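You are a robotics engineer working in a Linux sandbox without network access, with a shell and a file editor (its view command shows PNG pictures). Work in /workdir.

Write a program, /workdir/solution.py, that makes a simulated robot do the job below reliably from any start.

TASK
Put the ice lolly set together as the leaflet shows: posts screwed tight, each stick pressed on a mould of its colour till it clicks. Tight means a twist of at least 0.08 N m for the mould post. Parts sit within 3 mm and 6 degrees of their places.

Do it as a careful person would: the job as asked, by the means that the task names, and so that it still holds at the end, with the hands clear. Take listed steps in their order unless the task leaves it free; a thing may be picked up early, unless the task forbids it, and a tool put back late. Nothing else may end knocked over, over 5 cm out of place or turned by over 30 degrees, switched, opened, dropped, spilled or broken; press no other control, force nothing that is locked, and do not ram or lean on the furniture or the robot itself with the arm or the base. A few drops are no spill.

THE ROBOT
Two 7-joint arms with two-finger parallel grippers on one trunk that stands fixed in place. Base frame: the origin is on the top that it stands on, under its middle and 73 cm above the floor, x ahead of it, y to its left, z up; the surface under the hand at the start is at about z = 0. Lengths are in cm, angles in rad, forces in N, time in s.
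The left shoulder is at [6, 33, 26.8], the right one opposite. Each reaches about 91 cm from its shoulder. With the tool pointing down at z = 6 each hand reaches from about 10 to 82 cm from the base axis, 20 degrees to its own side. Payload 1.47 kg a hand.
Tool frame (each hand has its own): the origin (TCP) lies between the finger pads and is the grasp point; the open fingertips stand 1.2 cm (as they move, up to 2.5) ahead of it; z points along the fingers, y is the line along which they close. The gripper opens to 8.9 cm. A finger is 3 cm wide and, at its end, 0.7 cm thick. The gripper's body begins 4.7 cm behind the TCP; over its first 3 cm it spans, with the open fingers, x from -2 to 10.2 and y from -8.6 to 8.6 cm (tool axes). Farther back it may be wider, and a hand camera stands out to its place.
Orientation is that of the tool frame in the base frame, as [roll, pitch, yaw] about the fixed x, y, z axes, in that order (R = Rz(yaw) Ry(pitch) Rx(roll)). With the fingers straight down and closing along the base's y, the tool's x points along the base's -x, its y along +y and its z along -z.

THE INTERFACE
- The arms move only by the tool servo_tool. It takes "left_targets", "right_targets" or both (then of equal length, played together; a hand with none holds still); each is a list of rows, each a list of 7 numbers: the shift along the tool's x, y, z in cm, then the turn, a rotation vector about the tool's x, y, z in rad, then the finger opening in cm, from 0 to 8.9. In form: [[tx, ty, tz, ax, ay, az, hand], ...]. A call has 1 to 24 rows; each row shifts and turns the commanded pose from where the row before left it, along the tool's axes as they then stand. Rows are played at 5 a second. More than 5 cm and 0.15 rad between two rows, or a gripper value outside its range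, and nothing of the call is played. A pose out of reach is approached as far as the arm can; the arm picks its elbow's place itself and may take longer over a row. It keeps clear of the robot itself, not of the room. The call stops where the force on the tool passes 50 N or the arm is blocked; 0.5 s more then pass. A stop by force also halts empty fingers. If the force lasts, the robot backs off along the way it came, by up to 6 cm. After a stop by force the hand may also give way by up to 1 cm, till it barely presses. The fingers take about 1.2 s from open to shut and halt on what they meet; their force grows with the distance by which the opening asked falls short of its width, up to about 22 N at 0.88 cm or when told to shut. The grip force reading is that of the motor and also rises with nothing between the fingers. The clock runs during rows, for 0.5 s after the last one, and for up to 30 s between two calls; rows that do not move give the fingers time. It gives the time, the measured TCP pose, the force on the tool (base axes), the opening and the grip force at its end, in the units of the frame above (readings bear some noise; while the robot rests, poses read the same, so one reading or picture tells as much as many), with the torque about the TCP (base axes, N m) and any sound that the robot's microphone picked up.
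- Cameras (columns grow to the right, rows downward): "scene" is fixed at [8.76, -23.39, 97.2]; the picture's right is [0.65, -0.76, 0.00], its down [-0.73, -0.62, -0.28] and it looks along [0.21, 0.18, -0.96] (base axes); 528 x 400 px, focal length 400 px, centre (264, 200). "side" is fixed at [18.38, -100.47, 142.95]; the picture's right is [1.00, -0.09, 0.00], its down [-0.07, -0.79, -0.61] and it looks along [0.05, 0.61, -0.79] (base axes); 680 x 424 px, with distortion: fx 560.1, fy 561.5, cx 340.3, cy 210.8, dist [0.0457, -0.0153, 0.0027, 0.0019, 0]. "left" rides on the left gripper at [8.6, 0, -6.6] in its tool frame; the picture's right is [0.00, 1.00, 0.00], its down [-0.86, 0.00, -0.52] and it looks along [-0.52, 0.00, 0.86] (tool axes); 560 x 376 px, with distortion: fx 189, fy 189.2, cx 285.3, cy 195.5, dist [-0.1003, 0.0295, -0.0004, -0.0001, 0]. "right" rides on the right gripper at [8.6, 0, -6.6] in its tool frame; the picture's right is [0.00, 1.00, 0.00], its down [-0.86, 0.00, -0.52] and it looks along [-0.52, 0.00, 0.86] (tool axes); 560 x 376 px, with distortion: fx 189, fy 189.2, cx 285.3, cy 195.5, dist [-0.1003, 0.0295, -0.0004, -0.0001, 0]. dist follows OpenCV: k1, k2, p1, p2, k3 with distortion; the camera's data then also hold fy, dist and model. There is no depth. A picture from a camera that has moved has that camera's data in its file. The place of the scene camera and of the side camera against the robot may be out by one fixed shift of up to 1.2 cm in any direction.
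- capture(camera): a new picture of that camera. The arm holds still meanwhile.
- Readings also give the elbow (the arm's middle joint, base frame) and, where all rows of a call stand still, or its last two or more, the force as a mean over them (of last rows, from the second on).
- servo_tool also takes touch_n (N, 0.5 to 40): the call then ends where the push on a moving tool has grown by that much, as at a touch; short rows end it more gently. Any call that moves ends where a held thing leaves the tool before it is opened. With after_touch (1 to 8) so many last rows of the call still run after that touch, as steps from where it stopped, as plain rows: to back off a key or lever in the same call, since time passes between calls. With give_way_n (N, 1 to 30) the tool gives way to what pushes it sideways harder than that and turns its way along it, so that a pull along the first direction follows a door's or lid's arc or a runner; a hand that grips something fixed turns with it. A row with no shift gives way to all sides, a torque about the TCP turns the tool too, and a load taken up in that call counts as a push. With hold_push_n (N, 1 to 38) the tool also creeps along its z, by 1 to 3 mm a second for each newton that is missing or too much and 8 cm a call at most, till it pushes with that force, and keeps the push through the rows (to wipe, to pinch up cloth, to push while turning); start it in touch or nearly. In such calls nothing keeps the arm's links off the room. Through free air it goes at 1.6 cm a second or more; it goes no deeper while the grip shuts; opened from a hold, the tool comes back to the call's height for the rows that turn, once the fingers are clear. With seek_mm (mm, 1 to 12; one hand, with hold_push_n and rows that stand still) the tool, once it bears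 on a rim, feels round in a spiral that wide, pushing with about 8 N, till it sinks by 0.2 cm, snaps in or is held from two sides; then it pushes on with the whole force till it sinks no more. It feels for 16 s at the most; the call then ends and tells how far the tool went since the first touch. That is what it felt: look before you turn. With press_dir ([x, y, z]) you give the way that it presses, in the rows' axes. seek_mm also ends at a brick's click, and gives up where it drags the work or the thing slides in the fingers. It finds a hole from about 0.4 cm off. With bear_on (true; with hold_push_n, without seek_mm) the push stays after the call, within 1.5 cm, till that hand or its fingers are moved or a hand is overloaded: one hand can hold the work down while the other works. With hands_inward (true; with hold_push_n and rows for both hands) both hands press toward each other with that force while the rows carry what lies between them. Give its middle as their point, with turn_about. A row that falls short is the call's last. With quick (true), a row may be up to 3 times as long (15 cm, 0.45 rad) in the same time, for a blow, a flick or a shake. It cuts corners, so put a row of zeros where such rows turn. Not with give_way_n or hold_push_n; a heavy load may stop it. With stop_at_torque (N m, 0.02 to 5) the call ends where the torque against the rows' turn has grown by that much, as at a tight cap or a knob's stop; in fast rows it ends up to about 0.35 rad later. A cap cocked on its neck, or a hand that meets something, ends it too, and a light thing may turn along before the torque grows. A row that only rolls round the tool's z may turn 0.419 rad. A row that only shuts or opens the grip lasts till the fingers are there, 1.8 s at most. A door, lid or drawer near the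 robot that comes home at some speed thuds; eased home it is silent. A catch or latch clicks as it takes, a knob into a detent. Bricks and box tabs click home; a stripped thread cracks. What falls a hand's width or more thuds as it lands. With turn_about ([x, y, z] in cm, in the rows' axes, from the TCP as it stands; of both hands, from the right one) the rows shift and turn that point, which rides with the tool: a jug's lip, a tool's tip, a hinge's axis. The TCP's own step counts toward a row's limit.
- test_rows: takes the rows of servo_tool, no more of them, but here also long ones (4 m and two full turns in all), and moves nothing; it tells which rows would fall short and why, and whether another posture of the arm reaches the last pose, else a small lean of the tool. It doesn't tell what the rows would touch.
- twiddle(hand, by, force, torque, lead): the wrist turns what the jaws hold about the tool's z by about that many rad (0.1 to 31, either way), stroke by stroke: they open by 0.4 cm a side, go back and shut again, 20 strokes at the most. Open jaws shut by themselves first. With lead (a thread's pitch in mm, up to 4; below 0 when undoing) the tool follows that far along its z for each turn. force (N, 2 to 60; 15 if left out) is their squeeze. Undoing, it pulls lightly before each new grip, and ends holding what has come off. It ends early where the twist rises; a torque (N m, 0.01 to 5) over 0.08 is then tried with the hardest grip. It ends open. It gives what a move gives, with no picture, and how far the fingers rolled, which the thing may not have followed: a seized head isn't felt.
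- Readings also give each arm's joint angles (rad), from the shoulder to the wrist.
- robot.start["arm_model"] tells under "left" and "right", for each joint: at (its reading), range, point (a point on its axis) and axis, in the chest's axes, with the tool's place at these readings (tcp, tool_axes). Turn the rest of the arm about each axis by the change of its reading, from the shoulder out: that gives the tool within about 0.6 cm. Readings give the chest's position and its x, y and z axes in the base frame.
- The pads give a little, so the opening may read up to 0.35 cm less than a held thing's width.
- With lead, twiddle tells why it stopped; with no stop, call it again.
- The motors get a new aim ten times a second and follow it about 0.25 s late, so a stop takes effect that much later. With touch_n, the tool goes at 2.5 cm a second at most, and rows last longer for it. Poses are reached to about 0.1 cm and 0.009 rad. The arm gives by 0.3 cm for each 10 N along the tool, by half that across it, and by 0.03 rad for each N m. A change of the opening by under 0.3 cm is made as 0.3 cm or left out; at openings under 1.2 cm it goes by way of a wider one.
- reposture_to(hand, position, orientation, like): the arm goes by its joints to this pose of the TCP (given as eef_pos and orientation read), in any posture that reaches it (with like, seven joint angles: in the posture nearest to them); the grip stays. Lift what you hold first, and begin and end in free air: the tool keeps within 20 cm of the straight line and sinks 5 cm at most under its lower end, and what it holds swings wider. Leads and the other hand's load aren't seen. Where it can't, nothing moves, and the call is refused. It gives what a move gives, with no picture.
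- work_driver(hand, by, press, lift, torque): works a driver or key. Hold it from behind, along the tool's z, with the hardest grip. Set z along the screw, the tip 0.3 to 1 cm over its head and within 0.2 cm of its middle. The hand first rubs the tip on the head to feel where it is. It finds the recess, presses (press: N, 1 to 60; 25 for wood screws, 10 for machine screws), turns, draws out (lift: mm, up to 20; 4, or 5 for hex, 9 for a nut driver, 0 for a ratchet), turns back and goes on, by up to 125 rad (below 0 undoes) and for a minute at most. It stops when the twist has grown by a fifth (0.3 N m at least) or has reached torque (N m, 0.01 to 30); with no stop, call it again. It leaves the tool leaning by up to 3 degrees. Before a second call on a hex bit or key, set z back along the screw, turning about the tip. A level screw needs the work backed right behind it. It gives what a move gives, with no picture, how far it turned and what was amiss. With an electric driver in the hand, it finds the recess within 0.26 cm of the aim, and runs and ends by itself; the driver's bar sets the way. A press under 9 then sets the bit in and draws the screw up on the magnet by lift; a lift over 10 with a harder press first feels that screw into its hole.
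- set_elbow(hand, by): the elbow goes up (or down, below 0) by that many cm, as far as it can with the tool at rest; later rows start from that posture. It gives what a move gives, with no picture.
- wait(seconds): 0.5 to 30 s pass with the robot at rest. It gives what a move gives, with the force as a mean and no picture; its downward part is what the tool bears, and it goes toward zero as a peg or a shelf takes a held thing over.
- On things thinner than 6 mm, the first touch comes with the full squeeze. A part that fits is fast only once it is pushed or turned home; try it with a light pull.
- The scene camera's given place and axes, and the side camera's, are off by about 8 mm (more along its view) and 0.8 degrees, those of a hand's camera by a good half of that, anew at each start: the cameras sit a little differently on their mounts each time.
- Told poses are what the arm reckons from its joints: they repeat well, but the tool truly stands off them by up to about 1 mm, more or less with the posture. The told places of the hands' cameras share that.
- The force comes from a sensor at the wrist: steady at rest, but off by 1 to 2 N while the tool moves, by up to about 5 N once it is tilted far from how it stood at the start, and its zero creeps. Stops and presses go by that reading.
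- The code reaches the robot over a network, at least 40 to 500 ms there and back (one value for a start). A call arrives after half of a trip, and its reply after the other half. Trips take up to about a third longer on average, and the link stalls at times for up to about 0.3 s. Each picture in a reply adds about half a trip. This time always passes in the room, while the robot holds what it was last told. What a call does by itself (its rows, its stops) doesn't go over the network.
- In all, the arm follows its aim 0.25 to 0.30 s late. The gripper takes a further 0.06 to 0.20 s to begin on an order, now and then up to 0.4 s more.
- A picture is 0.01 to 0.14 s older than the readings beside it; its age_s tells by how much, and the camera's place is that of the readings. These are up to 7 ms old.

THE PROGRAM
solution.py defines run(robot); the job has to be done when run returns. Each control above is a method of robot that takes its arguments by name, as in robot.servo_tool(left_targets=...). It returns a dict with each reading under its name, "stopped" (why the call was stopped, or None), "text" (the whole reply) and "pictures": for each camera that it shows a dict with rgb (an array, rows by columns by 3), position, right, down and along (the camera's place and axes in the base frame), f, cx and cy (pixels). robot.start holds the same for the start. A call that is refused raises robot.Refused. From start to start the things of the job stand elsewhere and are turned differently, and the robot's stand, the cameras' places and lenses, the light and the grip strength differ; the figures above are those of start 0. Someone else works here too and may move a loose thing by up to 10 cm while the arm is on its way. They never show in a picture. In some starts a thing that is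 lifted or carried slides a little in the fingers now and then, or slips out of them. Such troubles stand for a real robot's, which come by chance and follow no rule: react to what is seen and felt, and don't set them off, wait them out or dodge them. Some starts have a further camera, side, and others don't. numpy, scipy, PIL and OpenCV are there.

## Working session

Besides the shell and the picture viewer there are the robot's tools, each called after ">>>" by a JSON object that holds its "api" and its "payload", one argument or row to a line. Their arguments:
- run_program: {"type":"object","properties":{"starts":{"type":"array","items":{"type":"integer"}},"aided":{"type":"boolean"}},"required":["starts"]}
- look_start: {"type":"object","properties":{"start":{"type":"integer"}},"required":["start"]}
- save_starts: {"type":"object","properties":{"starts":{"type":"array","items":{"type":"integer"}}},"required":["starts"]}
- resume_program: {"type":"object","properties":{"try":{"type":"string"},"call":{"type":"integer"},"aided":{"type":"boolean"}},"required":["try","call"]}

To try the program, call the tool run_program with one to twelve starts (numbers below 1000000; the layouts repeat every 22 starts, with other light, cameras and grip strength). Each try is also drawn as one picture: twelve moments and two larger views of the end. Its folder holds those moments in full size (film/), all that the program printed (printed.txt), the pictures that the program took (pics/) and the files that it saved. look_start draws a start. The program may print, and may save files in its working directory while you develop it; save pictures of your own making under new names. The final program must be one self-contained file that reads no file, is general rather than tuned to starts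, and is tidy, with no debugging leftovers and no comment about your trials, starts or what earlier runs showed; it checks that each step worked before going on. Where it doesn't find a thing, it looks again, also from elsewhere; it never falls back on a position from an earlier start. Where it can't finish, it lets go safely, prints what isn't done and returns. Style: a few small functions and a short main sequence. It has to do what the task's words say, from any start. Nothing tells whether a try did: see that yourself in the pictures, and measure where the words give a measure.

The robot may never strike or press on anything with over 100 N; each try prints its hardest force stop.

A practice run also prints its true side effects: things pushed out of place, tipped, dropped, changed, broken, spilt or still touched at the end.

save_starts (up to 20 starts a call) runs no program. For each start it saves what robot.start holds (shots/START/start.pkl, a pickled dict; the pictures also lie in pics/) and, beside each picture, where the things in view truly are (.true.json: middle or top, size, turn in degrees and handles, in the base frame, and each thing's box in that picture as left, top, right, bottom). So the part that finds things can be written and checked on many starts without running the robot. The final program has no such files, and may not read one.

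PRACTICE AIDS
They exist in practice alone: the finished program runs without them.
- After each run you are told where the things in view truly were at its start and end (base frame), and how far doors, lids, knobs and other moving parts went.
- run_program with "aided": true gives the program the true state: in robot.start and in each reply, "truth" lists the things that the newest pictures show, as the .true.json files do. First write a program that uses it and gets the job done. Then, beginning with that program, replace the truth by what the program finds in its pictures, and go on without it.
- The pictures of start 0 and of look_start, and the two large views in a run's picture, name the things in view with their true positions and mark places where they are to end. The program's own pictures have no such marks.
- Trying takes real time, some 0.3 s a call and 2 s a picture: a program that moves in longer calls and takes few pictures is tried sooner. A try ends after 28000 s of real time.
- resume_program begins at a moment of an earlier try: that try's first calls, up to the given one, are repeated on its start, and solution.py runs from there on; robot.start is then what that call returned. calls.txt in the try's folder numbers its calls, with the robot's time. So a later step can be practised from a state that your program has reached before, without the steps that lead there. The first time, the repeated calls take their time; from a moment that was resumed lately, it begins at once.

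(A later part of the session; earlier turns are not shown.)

```bash
cd /workdir; wc -l src/*.py dev/*.py; cat src/a_base.py
```

```text
   263 src/a_base.py
   215 src/b_vision.py
    59 src/c_plan.py
   232 src/d_bench.py
   345 src/d_job0.py
   250 src/e_job.py
    30 dev/cam0.py
    12 dev/data.py
    56 dev/e1.py
     9 dev/e10.py
    50 dev/e11.py
    19 dev/e12.py
    29 dev/e2.py
    23 dev/e3.py
    67 dev/e4.py
    46 dev/e5.py
    20 dev/e6.py
     9 dev/e7.py
    15 dev/e8.py
    21 dev/e9.py
    50 dev/fake.py
    14 dev/kin0.py
    59 dev/lib0.py
    14 dev/mont.py
    19 dev/show.py
    15 dev/showp.py
     9 dev/t1.py
    12 dev/t2.py
     8 dev/t3.py
     9 dev/t4.py
     9 dev/t5.py
     8 dev/t6.py
     8 dev/t7.py
    12 dev/tab.py
    67 dev/v1.py
    37 dev/v2.py
    10 dev/v3.py
    12 dev/v4.py
    39 dev/v5.py
    22 dev/v6.py
    20 dev/v7.py
    33 dev/v8.py
    17 dev/v9.py
    32 dev/vis.py
  2305 total
"""Puts the ice lolly set together: posts, deck, moulds, sticks.

Lengths are in cm, angles in rad, forces in N. A pose is a 4 x 4 matrix in the robot's base frame.
A part's own frame has its origin under its middle, x along its length and z up.
"""
import functools
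import itertools
from collections import namedtuple

import cv2
import numpy as np
from numpy.linalg import inv, norm
from scipy.spatial.transform import Rotation

# ------------------------------------------------------------------------------------ the set

# Each part is a few convex pieces, each piece a stack of rounded rectangles:
# (height, half length, half width, corner radius).
SHAPES = {
    'base': [[(0, 11.4, 5.55, 1.0), (1.0, 11.57, 5.8, 1.15)]],
    'post': [[(0, .95, .95, .94), (6.2, .95, .95, .94)], [(6.2, .48, .48, .47), (7.4, .35, .35, .34)]],
    'deck': [[(0, 11.4, 5.5, .05), (.4, 11.4, 5.5, .05)]],
    'mould': [[(0, 1.55, .7, .65), (6.0, 1.92, 1.1, 1.0)], [(6.0, 2.33, 1.3, 1.22), (6.3, 2.33, 1.3, 1.22)],
              [(6.3, 2.0, 1.1, .98), (8.4, 2.03, 1.12, .98)]],
    'stick': [[(0, .57, .15, .05), (5.6, .57, .15, .05)], [(5.65, 2.45, 1.33, 1.25), (6.05, 2.5, 1.38, 1.28)],
              [(6.05, .78, .39, .2), (10.2, .78, .39, .2)]],
}
# How a part is gripped: how far down it the fingertips reach, its width across and its width along.
GRIPS = {'post': (4.0, 1.9, 1.9), 'deck': (-1.0, 2.9, None), 'mould': (6.55, 2.3, 4.05), 'stick': (6.35, .8, 1.6)}
SEAT_HEIGHTS = {'post': 0.8, 'deck': 7.0, 'mould': 1.4, 'stick': 4.2}
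STUD_X, THREAD_PITCH, THREAD_ANGLE = 9.9, 0.2, 18.7
# The leaflet's view from above, with x pointing to the robot's left.
SLOTS = [(colour, x, y) for colour, x in (('orange', 5.6), ('yellow', 0), ('purple', -5.6)) for y in (2.6, -2.6)]

# ------------------------------------------------------------------------------------ geometry

UP = np.array([0., 0., 1.])
DOWNWARD = np.diag([1., -1., -1., 1.])
Box = namedtuple('Box', 'pose halves rounding owner', defaults=(0, None))


class Trouble(Exception):
    """A step did not work."""


def pose(position=(0, 0, 0), turn=(0, 0, 0)):
    matrix = np.eye(4)
    matrix[:3, :3] = cv2.Rodrigues(np.array(turn, float))[0]
    matrix[:3, 3] = position
    return matrix


def upright(position, yaw):
    return pose(position, (0, 0, yaw))


def tool_pose(position, heading, lean=(0, 0, 0)):
    """Fingers down, the camera to the side of heading, the whole then tipped by lean."""
    return pose(position, lean) @ upright((0, 0, 0), heading) @ DOWNWARD


def raised(matrix, height):
    return pose((0, 0, height)) @ matrix


def apply(matrix, points):
    return np.asarray(points) @ matrix[:3, :3].T + matrix[:3, 3]


def yaw_of(matrix):
    return np.arctan2(matrix[1, 0], matrix[0, 0])


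def wrap(angle):
    return (angle + np.pi) % (2 * np.pi) - np.pi


def drift(before, after):
    """How far a part has gone between two poses, a turn of 0.15 rad counting as 1 cm."""
    step = inv(before) @ after
    return norm(step[:3, 3]) + Rotation.from_matrix(step[:3, :3]).magnitude() / 0.15


def ring(height, half_length, half_width, radius, per_corner=5):
    angles = np.concatenate([np.linspace(0, np.pi / 2, per_corner) + k * np.pi / 2 for k in range(4)])
    corners = np.repeat([[1, 1], [-1, 1], [-1, -1], [1, -1]], per_corner, axis=0)
    flat = corners * [half_length - radius, half_width - radius] + radius * np.c_[np.cos(angles), np.sin(angles)]
    return np.c_[flat, np.full(len(flat), height)]


PIECES = {kind: [np.vstack([ring(*r) for r in piece]) for piece in shape] for kind, shape in SHAPES.items()}
# What is outlined in a picture: convex bodies (1) and holes (-1).
OUTLINES = {kind: [(piece, 1) for piece in pieces] for kind, pieces in PIECES.items()}
OUTLINES['deck'] = [(ring(.4, 11.4, 5.5, .02), 1)] + [(ring(.4, 2.05, 1.15, 1) + [x, y, 0], -1) for _, x, y in SLOTS]
OUTLINES['deck'] += [(ring(.4, .54, .54, .53) + [x, 0, 0], -1) for x in (STUD_X, -STUD_X)]


class Part:
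    def __init__(self, kind, colour, where=None, rack=0.0):
        self.kind, self.colour, self.pose = kind, colour, where
        self.rack = rack                # the top of the rack that it was found in
        self.placed, self.turned = kind == 'base', 0.0

    def __str__(self):
        return f'{self.colour} {self.kind}'

    @property
    def position(self):
        return self.pose[:3, 3]

    @property
    def middle(self):
        return apply(self.pose, (0, 0, SHAPES[self.kind][-1][-1][0] / 2))

    @property
    def stands(self):
        return self.pose[2, 2] > 0.9

    def points(self):
        return apply(self.pose, np.vstack(PIECES[self.kind]))

    def boxes(self):
        spans = [(piece.min(0), piece.max(0)) for piece in PIECES[self.kind]]
        return [Box(self.pose @ pose((low + high) / 2), (high - low) / 2, 0, self) for low, high in spans]


# ------------------------------------------------------------------------------------ the arms

WRIST = 24.7        # from the wrist's axis to the TCP


def tip_reach(opening):
    """How far the fingertips stand ahead of the TCP; they swing forward as they close."""
    return np.sqrt(5.5 ** 2 - (opening / 2 - 0.9) ** 2) - 3.0


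def hand_balls(opening):
    """The gripper as balls (x, y, z, radius) in the tool frame; the bulky parts have some room to spare."""
    tip, gap = tip_reach(opening), opening / 2
    finger = [(x, gap + .35, tip - .35, .35) for x in (-1.15, 0, 1.15)]
    finger += [(x, gap + .65, tip - back, .7) for x in (-.8, .8) for back in (1.6, 3, 4.2)]
    finger += [(0, gap + 1.8, tip - 5.6, 1.3), (0, 4.8 + opening / 3, -4.2 - opening / 4, 1.4),
               (0, 2.7, -5.8, 3.1), (0, 2, -9.5, 3.7), (-4.2, 1, -8.9, 2.3), (-4.2, 1, -10.2, 2.3)]
    middle = [(0, 0, -back, 5.0) for back in (14, 19, 25)] + [(8.9, 0, -7.2, 2.7), (5.5, 0, -10, 1.4)]
    return np.vstack([finger, np.array(finger) * [1, -1, 1, 1], middle])


class Arm:
    """One arm. It keeps count of the commanded pose, aim, since all rows are steps from that."""

    def __init__(self, robot, side):
        self.robot, self.side, self.sign = robot, side, 1 if side == 'left' else -1
        self.shoulder = np.array([6, 33 * self.sign, 26.8])
        self.mount, self.white = np.zeros(6), np.full(3, 150, np.float32)
        self.load = self.held = self.source = None      # the part in the fingers, how it sits there, where it lay
        self.read(robot.start)
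        self.aim, self.opening = self.pose, min(self.width, 8.9)

    def read(self, reply):
        def value(name):
            return reply[f'{self.side}_{name}']
        self.pose = pose(value('eef_pos'), Rotation.from_euler('xyz', value('orientation')).as_rotvec())
        self.width, self.joints = value('grip_width'), value('joint angles')
        self.push, self.twist = value('wrist_force')[2], value('moment')[2]
        self.stopped, self.text = reply['stopped'], reply['text']

    def polar(self, where):
        """Radius, azimuth and height about the shoulder, the wrist's roll and the tool's lean."""
        axis = np.cross(where[:3, 2], UP)
        lean = axis * np.arctan2(norm(axis), -where[2, 2]) / max(norm(axis), 1e-9)
        x, y, _ = where[:3, 3] - self.shoulder
        wrist = where[:3, 3] - WRIST * where[:3, 2] - self.shoulder
        azimuth, plane = np.arctan2(y, x), np.arctan2(wrist[1], wrist[0])
        roll = wrap(yaw_of(pose(turn=-lean) @ where) - plane) + wrap(plane - azimuth)
        return np.array([np.hypot(x, y), azimuth, where[2, 3], roll, lean[0], lean[1]])

    def from_polar(self, radius, azimuth, height, roll=0, lean_x=0, lean_y=0):
        x, y = self.shoulder[:2] + radius * np.array([np.cos(azimuth), np.sin(azimuth)])
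        return tool_pose((x, y, height), azimuth + roll, (lean_x, lean_y, 0))

    def route(self, stops, pace=4.0):
        """Poses a row apart: round the shoulder, the wrist turning the way that its last joint allows."""
        here, poses = self.polar(self.aim), []
        here[3] += 2 * np.pi * np.round((self.sign * (self.joints[4] + self.joints[6]) - here[3]) / (2 * np.pi))
        for stop in stops:
            step = self.polar(stop) - here
            if abs(here[3] + step[3]) > 2.75:
                step[3] = wrap(step[3])
            length = norm([step[0], step[1] * max(here[0], here[0] + step[0]), step[2]])
            count = int(max(length / pace, (abs(step[1] + step[3]) + norm(step[4:])) / 0.14)) + 1
            poses += [self.from_polar(*(here + step * (k + 1) / count)) for k in range(count)] + [stop]
            here = here + step
        return poses

    def rows(self, poses):
        steps = [inv(a) @ b for a, b in zip([self.aim] + poses, poses)]
        return [[*map(float, step[:3, 3]), *map(float, Rotation.from_matrix(step[:3, :3]).as_rotvec()),
                 float(self.opening)] for step in steps]

    def can_follow(self, stops):
        poses = self.route(stops)
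        rows = self.rows(poses[::-(len(poses) // 24 + 1)][::-1])
        return 'fall short' not in self.robot.test_rows(**{self.side + '_targets': rows})['text']

    def play(self, poses, **options):
        """Runs through the poses and tells whether the stop that the options ask for came."""
        for first in range(0, len(poses), 24):
            chunk = poses[first:first + 24]
            self.read(self.robot.servo_tool(**{self.side + '_targets': self.rows(chunk)}, **options))
            self.aim = chunk[-1]
            if self.stopped or 'out of reach' in self.text:
                self.aim = self.pose
                if options and any(word in self.text for word in ('was asked', 'amount asked', 'it sank')):
                    return True
                raise Trouble(f'the {self.side} arm was halted: {self.stopped or "out of reach"}')
        return False

    def move(self, *stops):
        for stop in stops:
            try:
                self.play(self.route([stop]))
            except Trouble:
                if self.stopped:
                    raise
                self.raise_elbow()
                self.play(self.route([stop]))
        miss = self.pose[:3, 3] - self.aim[:3, 3]
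        if norm(miss) > 0.6:
            self.aim = self.pose
            raise Trouble(f'the {self.side} arm fell short by {norm(miss):.1f} cm')
        self.aim = pose(0.3 * miss) @ self.aim

    def lower(self, depth, touch):
        """Goes straight down by depth, and tells whether a push of touch newtons ended it sooner."""
        count = int(depth / 0.5) + 1
        return self.play([raised(self.aim, -depth * (k + 1) / count) for k in range(count)], touch_n=touch)

    def seek(self):
        """Feels round for the hole whose rim the held part bears on."""
        self.play([self.aim] * 4, hold_push_n=8, seek_mm=4)
        self.aim = self.pose

    def grip(self, opening):
        self.opening = opening
        self.play([self.aim])

    def raise_elbow(self):
        self.read(self.robot.set_elbow(hand=self.side, by=20))
        self.aim = self.pose

    def settle(self, where):
        """Goes by the joints to this pose, in an ordinary elbow-up posture."""
        _, azimuth, _, roll, _, _ = self.polar(where)
        like = [-self.sign * azimuth, -0.3, 0, 2.0, 0, 1.3, self.sign * roll]
        self.read(self.robot.reposture_to(
            hand=self.side, position=where[:3, 3].tolist(), like=[float(q) for q in like],
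            orientation=Rotation.from_matrix(where[:3, :3]).as_euler('xyz').tolist()))
        self.aim = self.pose

    def balls(self, where=None, opening=None):
        balls = hand_balls(self.opening if opening is None else opening)
        return np.c_[apply(self.aim if where is None else where, balls[:, :3]), balls[:, 3]]
```

```bash
cd /workdir; cat src/b_vision.py
```

```text
# ------------------------------------------------------------------------------------ seeing

GRID = np.stack(np.meshgrid(np.arange(-12, 70, 0.5), np.arange(-95, 65, 0.5), indexing='ij'), -1)
SPHERE = np.array([p / norm(p) for p in itertools.product((-1, 0, 1), repeat=3) if any(p)])
# How far a fit may shift and turn a part (x, y, z, roll, pitch, yaw).
RESTING = np.array([2, 2, .02, .001, .001, .3])
LOOSE = np.array([1, 1, .4, .1, .1, .3])


def ramp(value, low, high):
    return np.clip((value - low) / (high - low), 0, 1)


def likeness(rgb, colour):
    """How much each pixel looks like the colour, from 0 to 1; in rgb the deck's white is 1."""
    red, green, blue = rgb.transpose(2, 0, 1)
    total = red + green + blue + 0.1
    rosy, warm = (red - green) / total, ((red + green) / 2 - blue) / total
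    if colour == 'white':
        return 1.5 * np.minimum(rgb.min(2), 1.1)
    if colour == 'grey':
        return ramp(np.hypot(rosy - 0.005, warm), 0.065, 0.015) * ramp(total, 0.7, 1.1)
    if colour == 'blue':
        return ramp(-warm, 0.03, 0.13) * ramp(rosy, 0.02, -0.02)
    if colour == 'orange':
        return ramp(rosy - 0.55 * warm, 0, 0.08) * ramp(warm - 0.1 * rosy, 0, 0.06)
    if colour == 'yellow':
        return ramp(warm - 2.2 * rosy, 0, 0.14) * ramp(warm, 0.03, 0.13)
    return ramp(rosy, 0.01, 0.09) * ramp(0.8 * rosy - warm, -0.02, 0.08)


def sample(image, pixels):
    columns, rows = pixels.astype(np.float32).transpose(2, 0, 1)
    return cv2.remap(image, columns, rows, cv2.INTER_LINEAR)


class View:
    """A picture from a hand's camera. The arm keeps what is learnt of that camera's mount and colour cast."""

    def __init__(self, arm, picture, hands):
        axes = Rotation.from_matrix(np.transpose([picture['right'], picture['down'], picture['along']]))
        self.arm, self.picture, self.room = arm, picture, None
        self.told = pose(picture['position'], axes.as_rotvec())
        self.rgb, self.maps = cv2.GaussianBlur(picture['rgb'].astype(np.float32), (0, 0), 0.7), {}
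        self.light = np.log(self.rgb.sum(2) + 30)
        self.clear = np.zeros_like(self.light)
        self.clear[4:-4, 4:-4] = 1
        for ball in hands:
            surface = ball[:3] + (ball[3] + 0.15) * SPHERE
            surface = surface[apply(inv(self.eye), surface)[:, 2] > 0.5]
            if len(surface) > 13:
                cv2.fillConvexPoly(self.clear, cv2.convexHull(self.project(surface).astype(np.int32)), 0)

    @property
    def eye(self):
        return self.told @ pose(self.arm.mount[:3], self.arm.mount[3:])

    def project(self, points):
        local, lens = apply(inv(self.eye), points), self.picture
        x, y = np.clip(local[:, :2] / np.maximum(local[:, 2:], 0.01), -3, 3).T
        (k1, k2, p1, p2, k3), r2 = lens['dist'], x * x + y * y
        gain = 1 + r2 * (k1 + r2 * (k2 + r2 * k3)) + 2 * (p1 * y + p2 * x)
        return np.c_[(x * gain + p2 * r2) * lens['f'] + lens['cx'], (y * gain + p1 * r2) * lens['fy'] + lens['cy']] - 0.5

    def map(self, colour):
        key = (colour, *self.arm.white)
        if key not in self.maps:
            self.maps[key] = likeness(self.rgb / self.arm.white, colour).astype(np.float32)
        return self.maps[key]

    def fall(self, colour, inner, outer):
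        """How much more the inner pixels look like the colour than the outer ones."""
        fall = sample(self.map(colour), inner) - sample(self.map(colour), outer)
        if colour == 'grey':            # in glare a post differs from the table in brightness alone
            fall += np.minimum(2 * abs(sample(self.light, inner) - sample(self.light, outer)), 0.5)
        return fall

    def shows(self, pixels):
        return sample(self.clear, pixels[None])[0] > 0.99

    def outline(self, part):
        """The visible points of the part's outline (in its own frame), their pixels and outward normals."""
        points, ahead, signs, owners, sides = [], [], [], [], []
        for index, (corners, sign) in enumerate(OUTLINES[part.kind]):
            pixels = self.project(apply(part.pose, corners))
            loop = cv2.convexHull(pixels.astype(np.float32), returnPoints=False)[:, 0]
            loop = np.r_[loop, loop[0]]
            steps = np.diff(pixels[loop], axis=0)
            length = np.r_[0, np.cumsum(norm(steps, axis=1))]
            marks = np.linspace(0, length[-1], int(np.clip(length[-1] / 2.5, 8, 250)), endpoint=False)
            for store, at in ((points, marks), (ahead, marks + 0.2)):
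                store.append(np.transpose([np.interp(at, length, axis) for axis in corners[loop].T]))
            signs, owners = signs + [sign] * len(marks), owners + [index] * len(marks)
            sides.append((pixels[loop[:-1]], steps[:, ::-1] * [1, -1] / (norm(steps, axis=1)[:, None] + 1e-9)))
        points = np.vstack(points)
        world = apply(part.pose, points)
        pixels = self.project(world)
        along = self.project(apply(part.pose, np.vstack(ahead))) - pixels
        normals = along[:, ::-1] * [1, -1] * (signs / (norm(along, axis=1) + 1e-9))[:, None]
        keep = self.shows(pixels) & self.shows(pixels + 2 * normals) & (norm(along, axis=1) > 0)
        keep &= (world[:, 2] > part.rack) | (part.rack == 0)
        if part.kind == 'deck':         # edges whose wall is in view are unsharp
            keep &= ((self.project(world - 0.4 * part.pose[:3, 2]) - pixels) * normals).sum(1) < 0.4
        else:
            for index, (starts, outward) in enumerate(sides):
                keep &= np.equal(owners, index) | ((pixels @ outward.T - (starts * outward).sum(1)).max(1) > 0.5)
        keep[keep] = ~self.room.hides(self.eye[:3, 3], world[keep], part)
        return points[keep], pixels[keep], normals[keep]

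    def edges(self, part, reach):
        """Outline points, their normals, and the pixels up to reach away where the part's colour ends."""
        points, pixels, normals = self.outline(part)
        if not len(points):
            return points, normals, pixels
        steps, outward = np.arange(-reach - 0.5, reach + 0.6, 0.5), normals[:, None]
        line = pixels[:, None] + steps[:, None] * outward
        fall = sum(self.fall(part.colour, line - by * outward, line + by * outward) for by in (0.5, 1))
        best = np.argmax((fall * np.exp(-0.35 * (steps / reach) ** 2))[:, 1:-1], axis=1) + 1
        before, peak, after = (fall[np.arange(len(fall)), best + k] for k in (-1, 0, 1))
        offset = steps[best] + np.clip(0.25 * (before - after) / np.minimum(before + after - 2 * peak, -1e-6), -.5, .5)
        found = peak > 0.15
        return points[found], normals[found], (pixels + offset[:, None] * normals)[found]


def match(parts, views):
    """How sharply the parts' colours end along their outlines: near 0 where they are not."""
    falls = [np.zeros(15)]
    for view, part in itertools.product(views, parts):
        _, pixels, normals = view.outline(part)
        if len(pixels):
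            falls.append(view.fall(part.colour, pixels[None] - 1.8 * normals, pixels[None] + 1.8 * normals)[0])
    return np.concatenate(falls).mean()


def fit(parts, views, freedom, pivot=None, calibrate=None, reaches=(7, 4, 2.5, 2)):
    """Moves the parts as one, about pivot, till their outlines lie on the edges in the views.

    With calibrate (an arm), that arm's camera mount is fitted too. It returns the match."""
    pivot = pose(parts[0].middle) if pivot is None else pivot
    starts, mount = [inv(pivot) @ part.pose for part in parts], None if calibrate is None else calibrate.mount
    spread = np.r_[freedom, 0.5, [] if calibrate is None else [1, 1, 1, .015, .015, .015]]

    def misses(state, found):
        for part, start in zip(parts, starts):
            part.pose = pivot @ pose(state[:3], state[3:6]) @ start
        if calibrate is not None:
            calibrate.mount = mount + state[7:]
        return np.concatenate([[]] + [((view.project(apply(part.pose, points)) - pixels) * normals).sum(1) + state[6]
                                      for view, part, points, normals, pixels in found if len(points)])

    state = np.zeros(len(spread))
    for reach in reaches:
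        found = [(view, part, *view.edges(part, reach)) for view in views for part in parts]
        miss = misses(state, found)
        slope = np.transpose([misses(state + 1e-4 * nudge, found) - miss for nudge in np.eye(len(state))]) / 1e-4
        step = np.zeros(len(state))
        for scale in reach / np.array([1, 2, 3, 4, 4]):
            weighted = slope.T / (1 + ((miss + slope @ step) / scale) ** 2) ** 2
            step = -np.linalg.solve(weighted @ slope + np.diag(spread ** -2), weighted @ miss + state * spread ** -2)
        state = state + step
        misses(state, found)
    return match(parts, views)


@functools.cache
def probes(kind):
    """Points just inside a part, and points just outside it."""
    inside, outside = [], [[(x + dx, y, 0.4) for _, x, y in SLOTS for dx in (-1, 0, 1)]] if kind == 'deck' else []
    for piece in SHAPES[kind]:
        low, high = np.array(piece[0]), np.array(piece[-1])
        for level in np.linspace(high, low, int((high[0] - low[0]) / 1.5) + 1):
            for store, by in ((inside, -min(0.7, level[2])), (outside, 1.1)):
                corners = ring(level[0], *(level[1:3] + by), max(level[3] + by, 0), 2)
                store += [corners + share * (np.roll(corners, 1, axis=0) - corners)
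                          for share in np.arange(0, 1, 4 / max(4, 2 * level[1]))]
    return np.vstack(inside), np.vstack(outside)


def spots(kind, colour, views, rests, allowed, count):
    """Where the views, laid over one another, look most like such a part: count scored guesses for each rest."""
    margin = 28

    @functools.cache
    def layer(height):
        points = np.c_[GRID.reshape(-1, 2), np.full(GRID.size // 2, height)]
        total, weight = 0, 0.3
        for view in views:
            pixels = view.project(points).reshape(GRID.shape)
            seen = sample(view.clear, pixels)
            total, weight = total + seen * sample(view.map(colour), pixels), weight + seen
        return np.pad(total / weight, margin)

    turns = 36 if kind in ('base', 'deck') else 12
    for rest, rack in rests:
        poses = [upright((0, 0, 0), turn * np.pi / turns) @ rest for turn in range(turns)]
        scores = np.zeros((turns, *GRID.shape[:2]), np.float32)
        for score, where in zip(scores, poses):
            for points, sign in zip(probes(kind), (1, -1)):
                points = apply(where, points)
                points = points[points[:, 2] >= rack + 0.2 * (rack > 0)]
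                for x, y, z in np.round(points * [2, 2, 1] + [margin, margin, 0]).astype(int):
                    score += layer(z)[x:x + score.shape[0], y:y + score.shape[1]] * (sign / len(points))
        best = np.where(allowed, scores.max(0), -1)
        for _ in range(count):
            cell = np.unravel_index(best.argmax(), best.shape)
            where = pose((*GRID[cell], 0)) @ poses[scores[:, cell[0], cell[1]].argmax()]
            yield best[cell], Part(kind, colour, where, rack)
            best[norm(GRID - GRID[cell], axis=2) < 3] = -1


def nearest(views, part, count=5):
    """The closest views that have the part in them."""
    showing = [view for view in views if view.shows(view.project(part.middle[None]))[0]]
    return sorted(showing, key=lambda view: norm(view.eye[:3, 3] - part.middle))[:count]
```

```bash
cd /workdir; cat src/c_plan.py
```

```text
# ------------------------------------------------------------------------------------ planning

FIXTURES = [Box(pose((0, 0, -50)), (300, 300, 50)),                                       # the table
            Box(pose((1, 0, 5.2)), (8.2, 3.5, 5.2)), Box(pose((-1, 0, 20)), (3, 3, 20))]  # the trunk
PITCHES = np.radians([0, 10, -10, 20, -20, 32, -32, 45, -45, 58, -58])


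class Room:
    """Boxes that a hand has to keep clear of and that a camera cannot see through."""

    def __init__(self, boxes):
        frames, self.owners = inv([box.pose for box in boxes]), [box.owner for box in boxes]
        self.turns, self.shifts = frames[:, :3, :3].transpose(0, 2, 1), frames[:, None, :3, 3]
        self.halves = np.array([box.halves for box in boxes])[:, None]
        self.rounding = np.array([box.rounding for box in boxes])[:, None]

    def gap(self, balls):
        outside = np.maximum(np.abs(balls[:, :3] @ self.turns + self.shifts) - self.halves, 0)
        return (norm(outside, axis=2) - self.rounding - balls[:, 3]).min()

    def hides(self, eye, points, part):
        """Which of the part's points lie behind something else, as seen from eye."""
        start = eye[None] @ self.turns + self.shifts
        way = (points - eye) @ self.turns + 1e-9
        middle, half = -start / way, (self.halves + self.rounding[..., None] * 0.9) / np.abs(way)
        enter, leave = (middle - half).max(2), (middle + half).min(2)
        others = [owner is not part for owner in self.owners]
        return ((0 < enter) & (enter < np.minimum(leave, 0.995)))[others].any(0)


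def grasps(part):
    """Tool poses that would grip the part, each with the width between the pads and a cost."""
    lowest, across, along = GRIPS[part.kind]
    floor = part.points()[:, 2].min() if not part.stands else 0
    turns = np.arange(12 if part.kind == 'post' else 4)
    for turn, pitch in itertools.product(turns, PITCHES[:1] if part.kind == 'deck' else PITCHES):
        width = along if turn % 2 else across
        if width is None:
            continue
        height, tip = lowest + 1.5 * (np.cos(pitch) + abs(np.sin(pitch))), tip_reach(width)
        tool = part.pose @ tool_pose((0, 0, height), 2 * np.pi * turn / len(turns))
        tool = tool @ pose(turn=(0, pitch, 0)) @ pose((0, 0, 1.5 - tip))
        if tool[2, 2] < -0.5 and abs(tool[2, 1]) < 0.3:
            corner = apply(tool, [(x, y, tip) for x in (-1.5, 1.5) for y in (-width / 2, width / 2)])[:, 2].min()
            yield raised(tool, max(0, floor + 0.15 - corner)), width, 2 * abs(pitch) + 0.5 * (width != across)


def strain(arm, tool, opening, room):
    """The cost of a tool pose: small where there is room and the joints are far from their ends."""
    wrist = tool[:3, 3] - WRIST * tool[:3, 2] - arm.shoulder
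    stretch = norm(wrist + 6 * UP)
    if tool[2, 2] > -0.5 or stretch > 70.5 or norm(wrist[:2]) < 14:
        return np.inf
    gap = room.gap(arm.balls(tool, opening))
    if gap < 0.05:
        return np.inf
    return 2 * max(0, 0.4 - gap) + 0.3 * max(0, stretch - 65) + 3 * max(0, abs(arm.polar(tool)[3]) - 2.4)
```

```bash
cd /workdir; cat src/d_bench.py
```

```text
# ------------------------------------------------------------------------------------ finding the parts

def lying(height, tilt, half_length):
    """The rests of a part on its side, its top to either end."""
    rest = pose((0, half_length, height), (np.pi / 2 + tilt, 0, 0))
    return [(rest, 0), (upright((0, 0, 0), np.pi) @ rest, 0)]


# The ways in which a loose part may rest, each with the top of the rack that it then stands in.
RESTS = {'deck': [(pose((0, 0, 2)), 0), (pose(), 0)], 'post': [(pose(), 0), *lying(.95, 0, 3.7)],
         'mould': [(pose((0, 0, .6)), 3.0), *lying(.7, -.1, 4.2)],
         'stick': [(pose((0, 0, .8)), 5.8), *lying(2.75, .23, 5.0)]}
# How far above its seat a part may stick that is let go of there.
CAUGHT = {'post': [0.4], 'deck': [0], 'mould': [0], 'stick': [0, 1.1, 2.2, 3.3]}
SEEN = 0.3      # the least match of a part that is really there


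def screen(views, parts):
    """Tells the views which parts may hide others."""
    room = Room(FIXTURES[1:] + [box for part in parts for box in part.boxes()])
    for view in views:
        view.room = room


class Bench:
    """What is known of the table, and how the arms get about over it."""

    def __init__(self, robot):
        self.robot = robot
        self.arms = self.left, self.right = Arm(robot, 'left'), Arm(robot, 'right')
        self.base, self.deck = Part('base', 'blue'), Part('deck', 'white')
        self.parts = [self.base, self.deck, *(Part(kind, colour) for kind in ('mould', 'stick') for colour, _, _ in SLOTS),
                      Part('post', 'grey'), Part('post', 'grey')]
        self.centre, self.furniture, self.neighbour = None, [], []
        self.sights = []            # the views of the set since it was last touched
        self.pending = None         # the part last taken up and the seat that it was meant for
        self.steadying = False

    def other(self, arm):
        return self.right if arm is self.left else self.left

    def built(self):
        return [part for part in self.parts if part.placed]

    def loose(self, kind):
        return [part for part in self.parts if part.kind == kind and not part.placed]

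    def seats(self, part):
        """The part's free places, turned in each way that it may sit there, in the base's frame."""
        places = {'post': [(STUD_X, 0), (-STUD_X, 0)], 'deck': [(0, 0)]}.get(part.kind)
        places = places or [(x, y) for colour, x, y in SLOTS if colour == part.colour]
        taken = [apply(inv(self.base.pose), p.position)[:2] for p in self.built() if p.kind == part.kind]
        turns = 6 if part.kind == 'post' else 2
        return [upright((*place, SEAT_HEIGHTS[part.kind]), 2 * np.pi * turn / turns)
                for place in places if all(norm(other - place) > 2 for other in taken) for turn in range(turns)]

    def found(self):
        return [part for part in self.parts if part.pose is not None]

    def room(self, arm, without=None, own_column=True):
        other = self.other(arm)
        boxes = FIXTURES + self.furniture + self.neighbour
        boxes += [box for part in self.found() if part is not without for box in part.boxes()]
        boxes.append(Box(pose(other.shoulder * [1, 1, .5]), (0, 0, 16), 4.8))
        if own_column:
            boxes.append(Box(pose(arm.shoulder * [1, 1, .5]), (0, 0, 16), 8))
        if self.steadying and arm is self.right:
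            boxes += [Box(pose(ball[:3]), (0, 0, 0), ball[3] - 0.3) for ball in other.balls()]
        return Room(boxes)

    def travel(self, arm, goal):
        """Goes up, across and down to the goal, as low as leaves room for the hand and its load."""
        room, tried = self.room(arm, arm.load, own_column=False), []
        cargo = np.zeros((0, 3)) if arm.load is None else apply(arm.held, np.vstack(PIECES[arm.load.kind]))
        for height in np.arange(min(arm.aim[2, 3], goal[2, 3], 39), 40, 1.5):
            ends = [raised(end, max(0, height - end[2, 3])) for end in (arm.aim, goal)]
            way = arm.route(ends, 2.5)[len(arm.route(ends[:1], 2.5)) - 1:]
            gap = min(room.gap(np.vstack([arm.balls(p), np.c_[apply(p, cargo), np.zeros(len(cargo))]])) for p in way)
            tried.append((min(gap, 0.9) - 0.005 * height, ends))
            if gap > 0.9:
                break
        stops = [arm.aim, *max(tried, key=lambda entry: entry[0])[1], goal]
        arm.move(*[b for a, b in zip(stops, stops[1:]) if not np.allclose(a, b)] or [goal])

    def park(self, arm):
        spot = arm.from_polar(38, 0.95 * arm.sign, 36, np.clip(arm.polar(arm.aim)[3], -1.6, 1.6))
        if norm(spot[:3, 3] - arm.aim[:3, 3]) > 5:
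            self.travel(arm, spot)
            if abs(arm.joints[2]) > 0.3:
                arm.settle(spot)

    def make_way(self, arm):
        if not self.steadying:
            self.park(self.other(arm))

    def look(self, arm, where=None):
        if where is not None:
            self.travel(arm, where)
        if arm.load:
            arm.load.pose = arm.pose @ arm.held
        hands = arm.balls(arm.pose, min(arm.width, 8.9))[:-2]
        if self.steadying:
            hands = np.vstack([hands, self.other(arm).balls()])
        view = View(arm, self.robot.capture(camera=arm.side)['pictures'][arm.side], hands)
        screen([view], self.found())
        return view

    def survey(self):
        """Looks the table over, again from elsewhere if need be, till all parts are found."""
        views = []
        for x, z in ((33, 38), (23, 30), (42, 30)):
            for arm, ys in ((self.left, (22, 2)), (self.right, (-48, -22))):
                self.make_way(arm)
                arm.opening = 8.9
                views += [self.look(arm, tool_pose((x, y, z), 0)) for y in ys]
            try:
                views += self.calibrate(views) if self.centre is None else []
                return self.find_all(views)
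            except Trouble as trouble:
                why = trouble
        raise why

    def calibrate(self, views):
        """Finds the deck, and learns each camera's mount and colour cast from close views of it."""
        for arm in self.arms:
            arm.mount = np.zeros(6)
            arm.white[:] = 1.6 * np.median([np.median(view.rgb[:200]) for view in views if view.arm is arm])
        deck, close = self.deck, []
        self.find([deck], views, RESTS['deck'][:1], np.ones(GRID.shape[:2], bool))
        leaflet = pose(deck.position * [1, 1, 0] + [7.5, 0, 0], (0, 0.66, 0)) @ pose((5, 0, 17))
        self.furniture = [Box(leaflet, (5, 24, 17))]
        self.furniture += [Box(deck.pose @ pose((x, 0, -1)), (1, 5, 1)) for x in (-7.8, 7.8)]       # the deck's rest
        for arm in self.arms[::-1]:
            self.make_way(arm)
            fit([deck], [view for view in views if view.arm is arm], RESTING)
            own = [self.look(arm, where) for where in self.round_deck(arm)]
            if fit([deck], own, RESTING * [1, 1, .1, 1, 1, 1], calibrate=arm, reaches=(14, 9, 6, 3, 2, 2)) < 0.45:
                raise Trouble('the deck is not found')
            line = apply(deck.pose, [(x, 0, 0.4) for x in np.linspace(-8, 8, 30)])
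            arm.white = np.median(np.vstack([sample(view.rgb, view.project(line)[None])[0] for view in own]), 0)
            close += own
        self.centre = deck.position
        return close

    def round_deck(self, arm):
        azimuth = arm.polar(self.deck.pose @ DOWNWARD)[1]
        for roll, side, height in ((-1.6, 0, 15), (0, 4, 17), (1.6, 0, 15), (0.4, -6, 13)):
            spot = apply(upright(self.deck.position, azimuth + roll), (-3, side, height))
            radius, *rest = arm.polar(tool_pose(spot, azimuth + roll))
            yield arm.from_polar(min(radius, 66), *rest)

    def find_all(self, views):
        known = self.find_set(views)
        for (kind, _), group in itertools.groupby([p for p in self.parts if not p.placed], lambda p: (p.kind, p.colour)):
            group = list(group)
            screen(views, known)
            self.find(group, views, RESTS[kind], self.vacant(known, 14 if kind == 'post' else 6.5))
            known += group
        for kind in ('mould', 'stick'):
            self.note_rack([part for part in self.loose(kind) if part.rack])
        if not self.neighbour:      # someone else's things stand to the left of the moulds
            edge = max(part.position[1] for part in self.loose('mould')) + 14
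            self.neighbour = [Box(pose((40, edge + 30, 10)), (40, 30, 10))]
        self.sights = []

    def vacant(self, known, depth):
        """The cells of the grid that are in front of the leaflet and not taken by a known part."""
        allowed = (abs(GRID[..., 1] - self.centre[1]) < 50) & (GRID[..., 0] < self.centre[0] + depth)
        for part in known:
            if part is not self.base:
                local = (GRID - part.middle[:2]) @ part.pose[:2, :2] if part is self.deck else GRID - part.middle[:2]
                allowed &= (abs(local) > ((12, 6) if part is self.deck else 2.2)).any(2)
        return allowed

    def find(self, group, views, rests, allowed):
        """Gives these like parts the likeliest poses; one that slipped may also have fallen into its place."""
        kind, colour = group[0].kind, group[0].colour
        guesses = list(spots(kind, colour, views, rests, allowed, len(group) + 2))
        if self.pending and self.pending[0] in group:
            guesses += [(0.4, Part(kind, colour, raised(self.base.pose @ self.pending[1], by))) for by in CAUGHT[kind]]
        ranked = []
        for score, guess in guesses:
            quality = fit([guess], nearest(views, guess), RESTING if guess.stands else LOOSE, reaches=(5, 3, 2))
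            ranked += [(score + quality, guess)] if quality > SEEN else []
        for part in group:
            if not ranked:
                raise Trouble(f'a {part} is not found')
            best = max(ranked, key=lambda entry: entry[0])[1]
            part.pose, part.rack = best.pose, best.rack
            ranked = [entry for entry in ranked if norm((entry[1].middle - best.middle)[:2]) > 3.5]

    def note_rack(self, parts):
        """Parts in one rack are turned alike; the rack round each of them is in the way from now on."""
        yaw = np.angle(sum(np.exp(2j * yaw_of(part.pose)) for part in parts)) / 2
        for part in parts:
            part.pose = upright(part.position, yaw)
            self.furniture.append(Box(upright((*part.position[:2], part.rack / 2), yaw), (3.4, 2.4, part.rack / 2)))

    def find_set(self, views):
        """Finds what is built so far, which may have been moved as a whole, and returns its parts."""
        built, top = self.built(), self.deck if self.deck.placed else self.base
        rest = pose((0, 0, SEAT_HEIGHTS['deck'] if self.deck.placed else 0))
        facing, ranked = np.pi / 2 if top.pose is None else yaw_of(top.pose), []

        def put(where):
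            for part in built:
                part.pose = part.pose if part is top else where @ inv(top.pose) @ part.pose
            top.pose = where
            screen(views, built)

        for score, guess in spots(top.kind, top.colour, views, [(rest, 0)], self.vacant([], 6.5), 2):
            put(upright(guess.position, facing + wrap(2 * (yaw_of(guess.pose) - facing)) / 2))
            quality = fit(built, nearest(views, top) or views, RESTING)
            ranked.append((score + quality, quality, top.pose))
        _, quality, where = max(ranked, key=lambda entry: entry[0])
        put(where)
        if quality < SEEN:
            raise Trouble(f'the {top} is not found')
        return built

    def track(self, view):
        """Follows what is built so far in a new view, and tells whether it has stayed put."""
        built, before = self.built(), self.base.pose
        if fit(built, [view], RESTING, reaches=(12, 7, 4, 2.5, 2)) < 0.42:
            self.find_set([view])
        screen([view], self.found())
        stayed = drift(before, self.base.pose) < 0.7
        self.sights = [view] + (self.sights[:2] if stayed else [])
        fit(built, self.sights, RESTING, reaches=(3, 2))
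        return stayed
```

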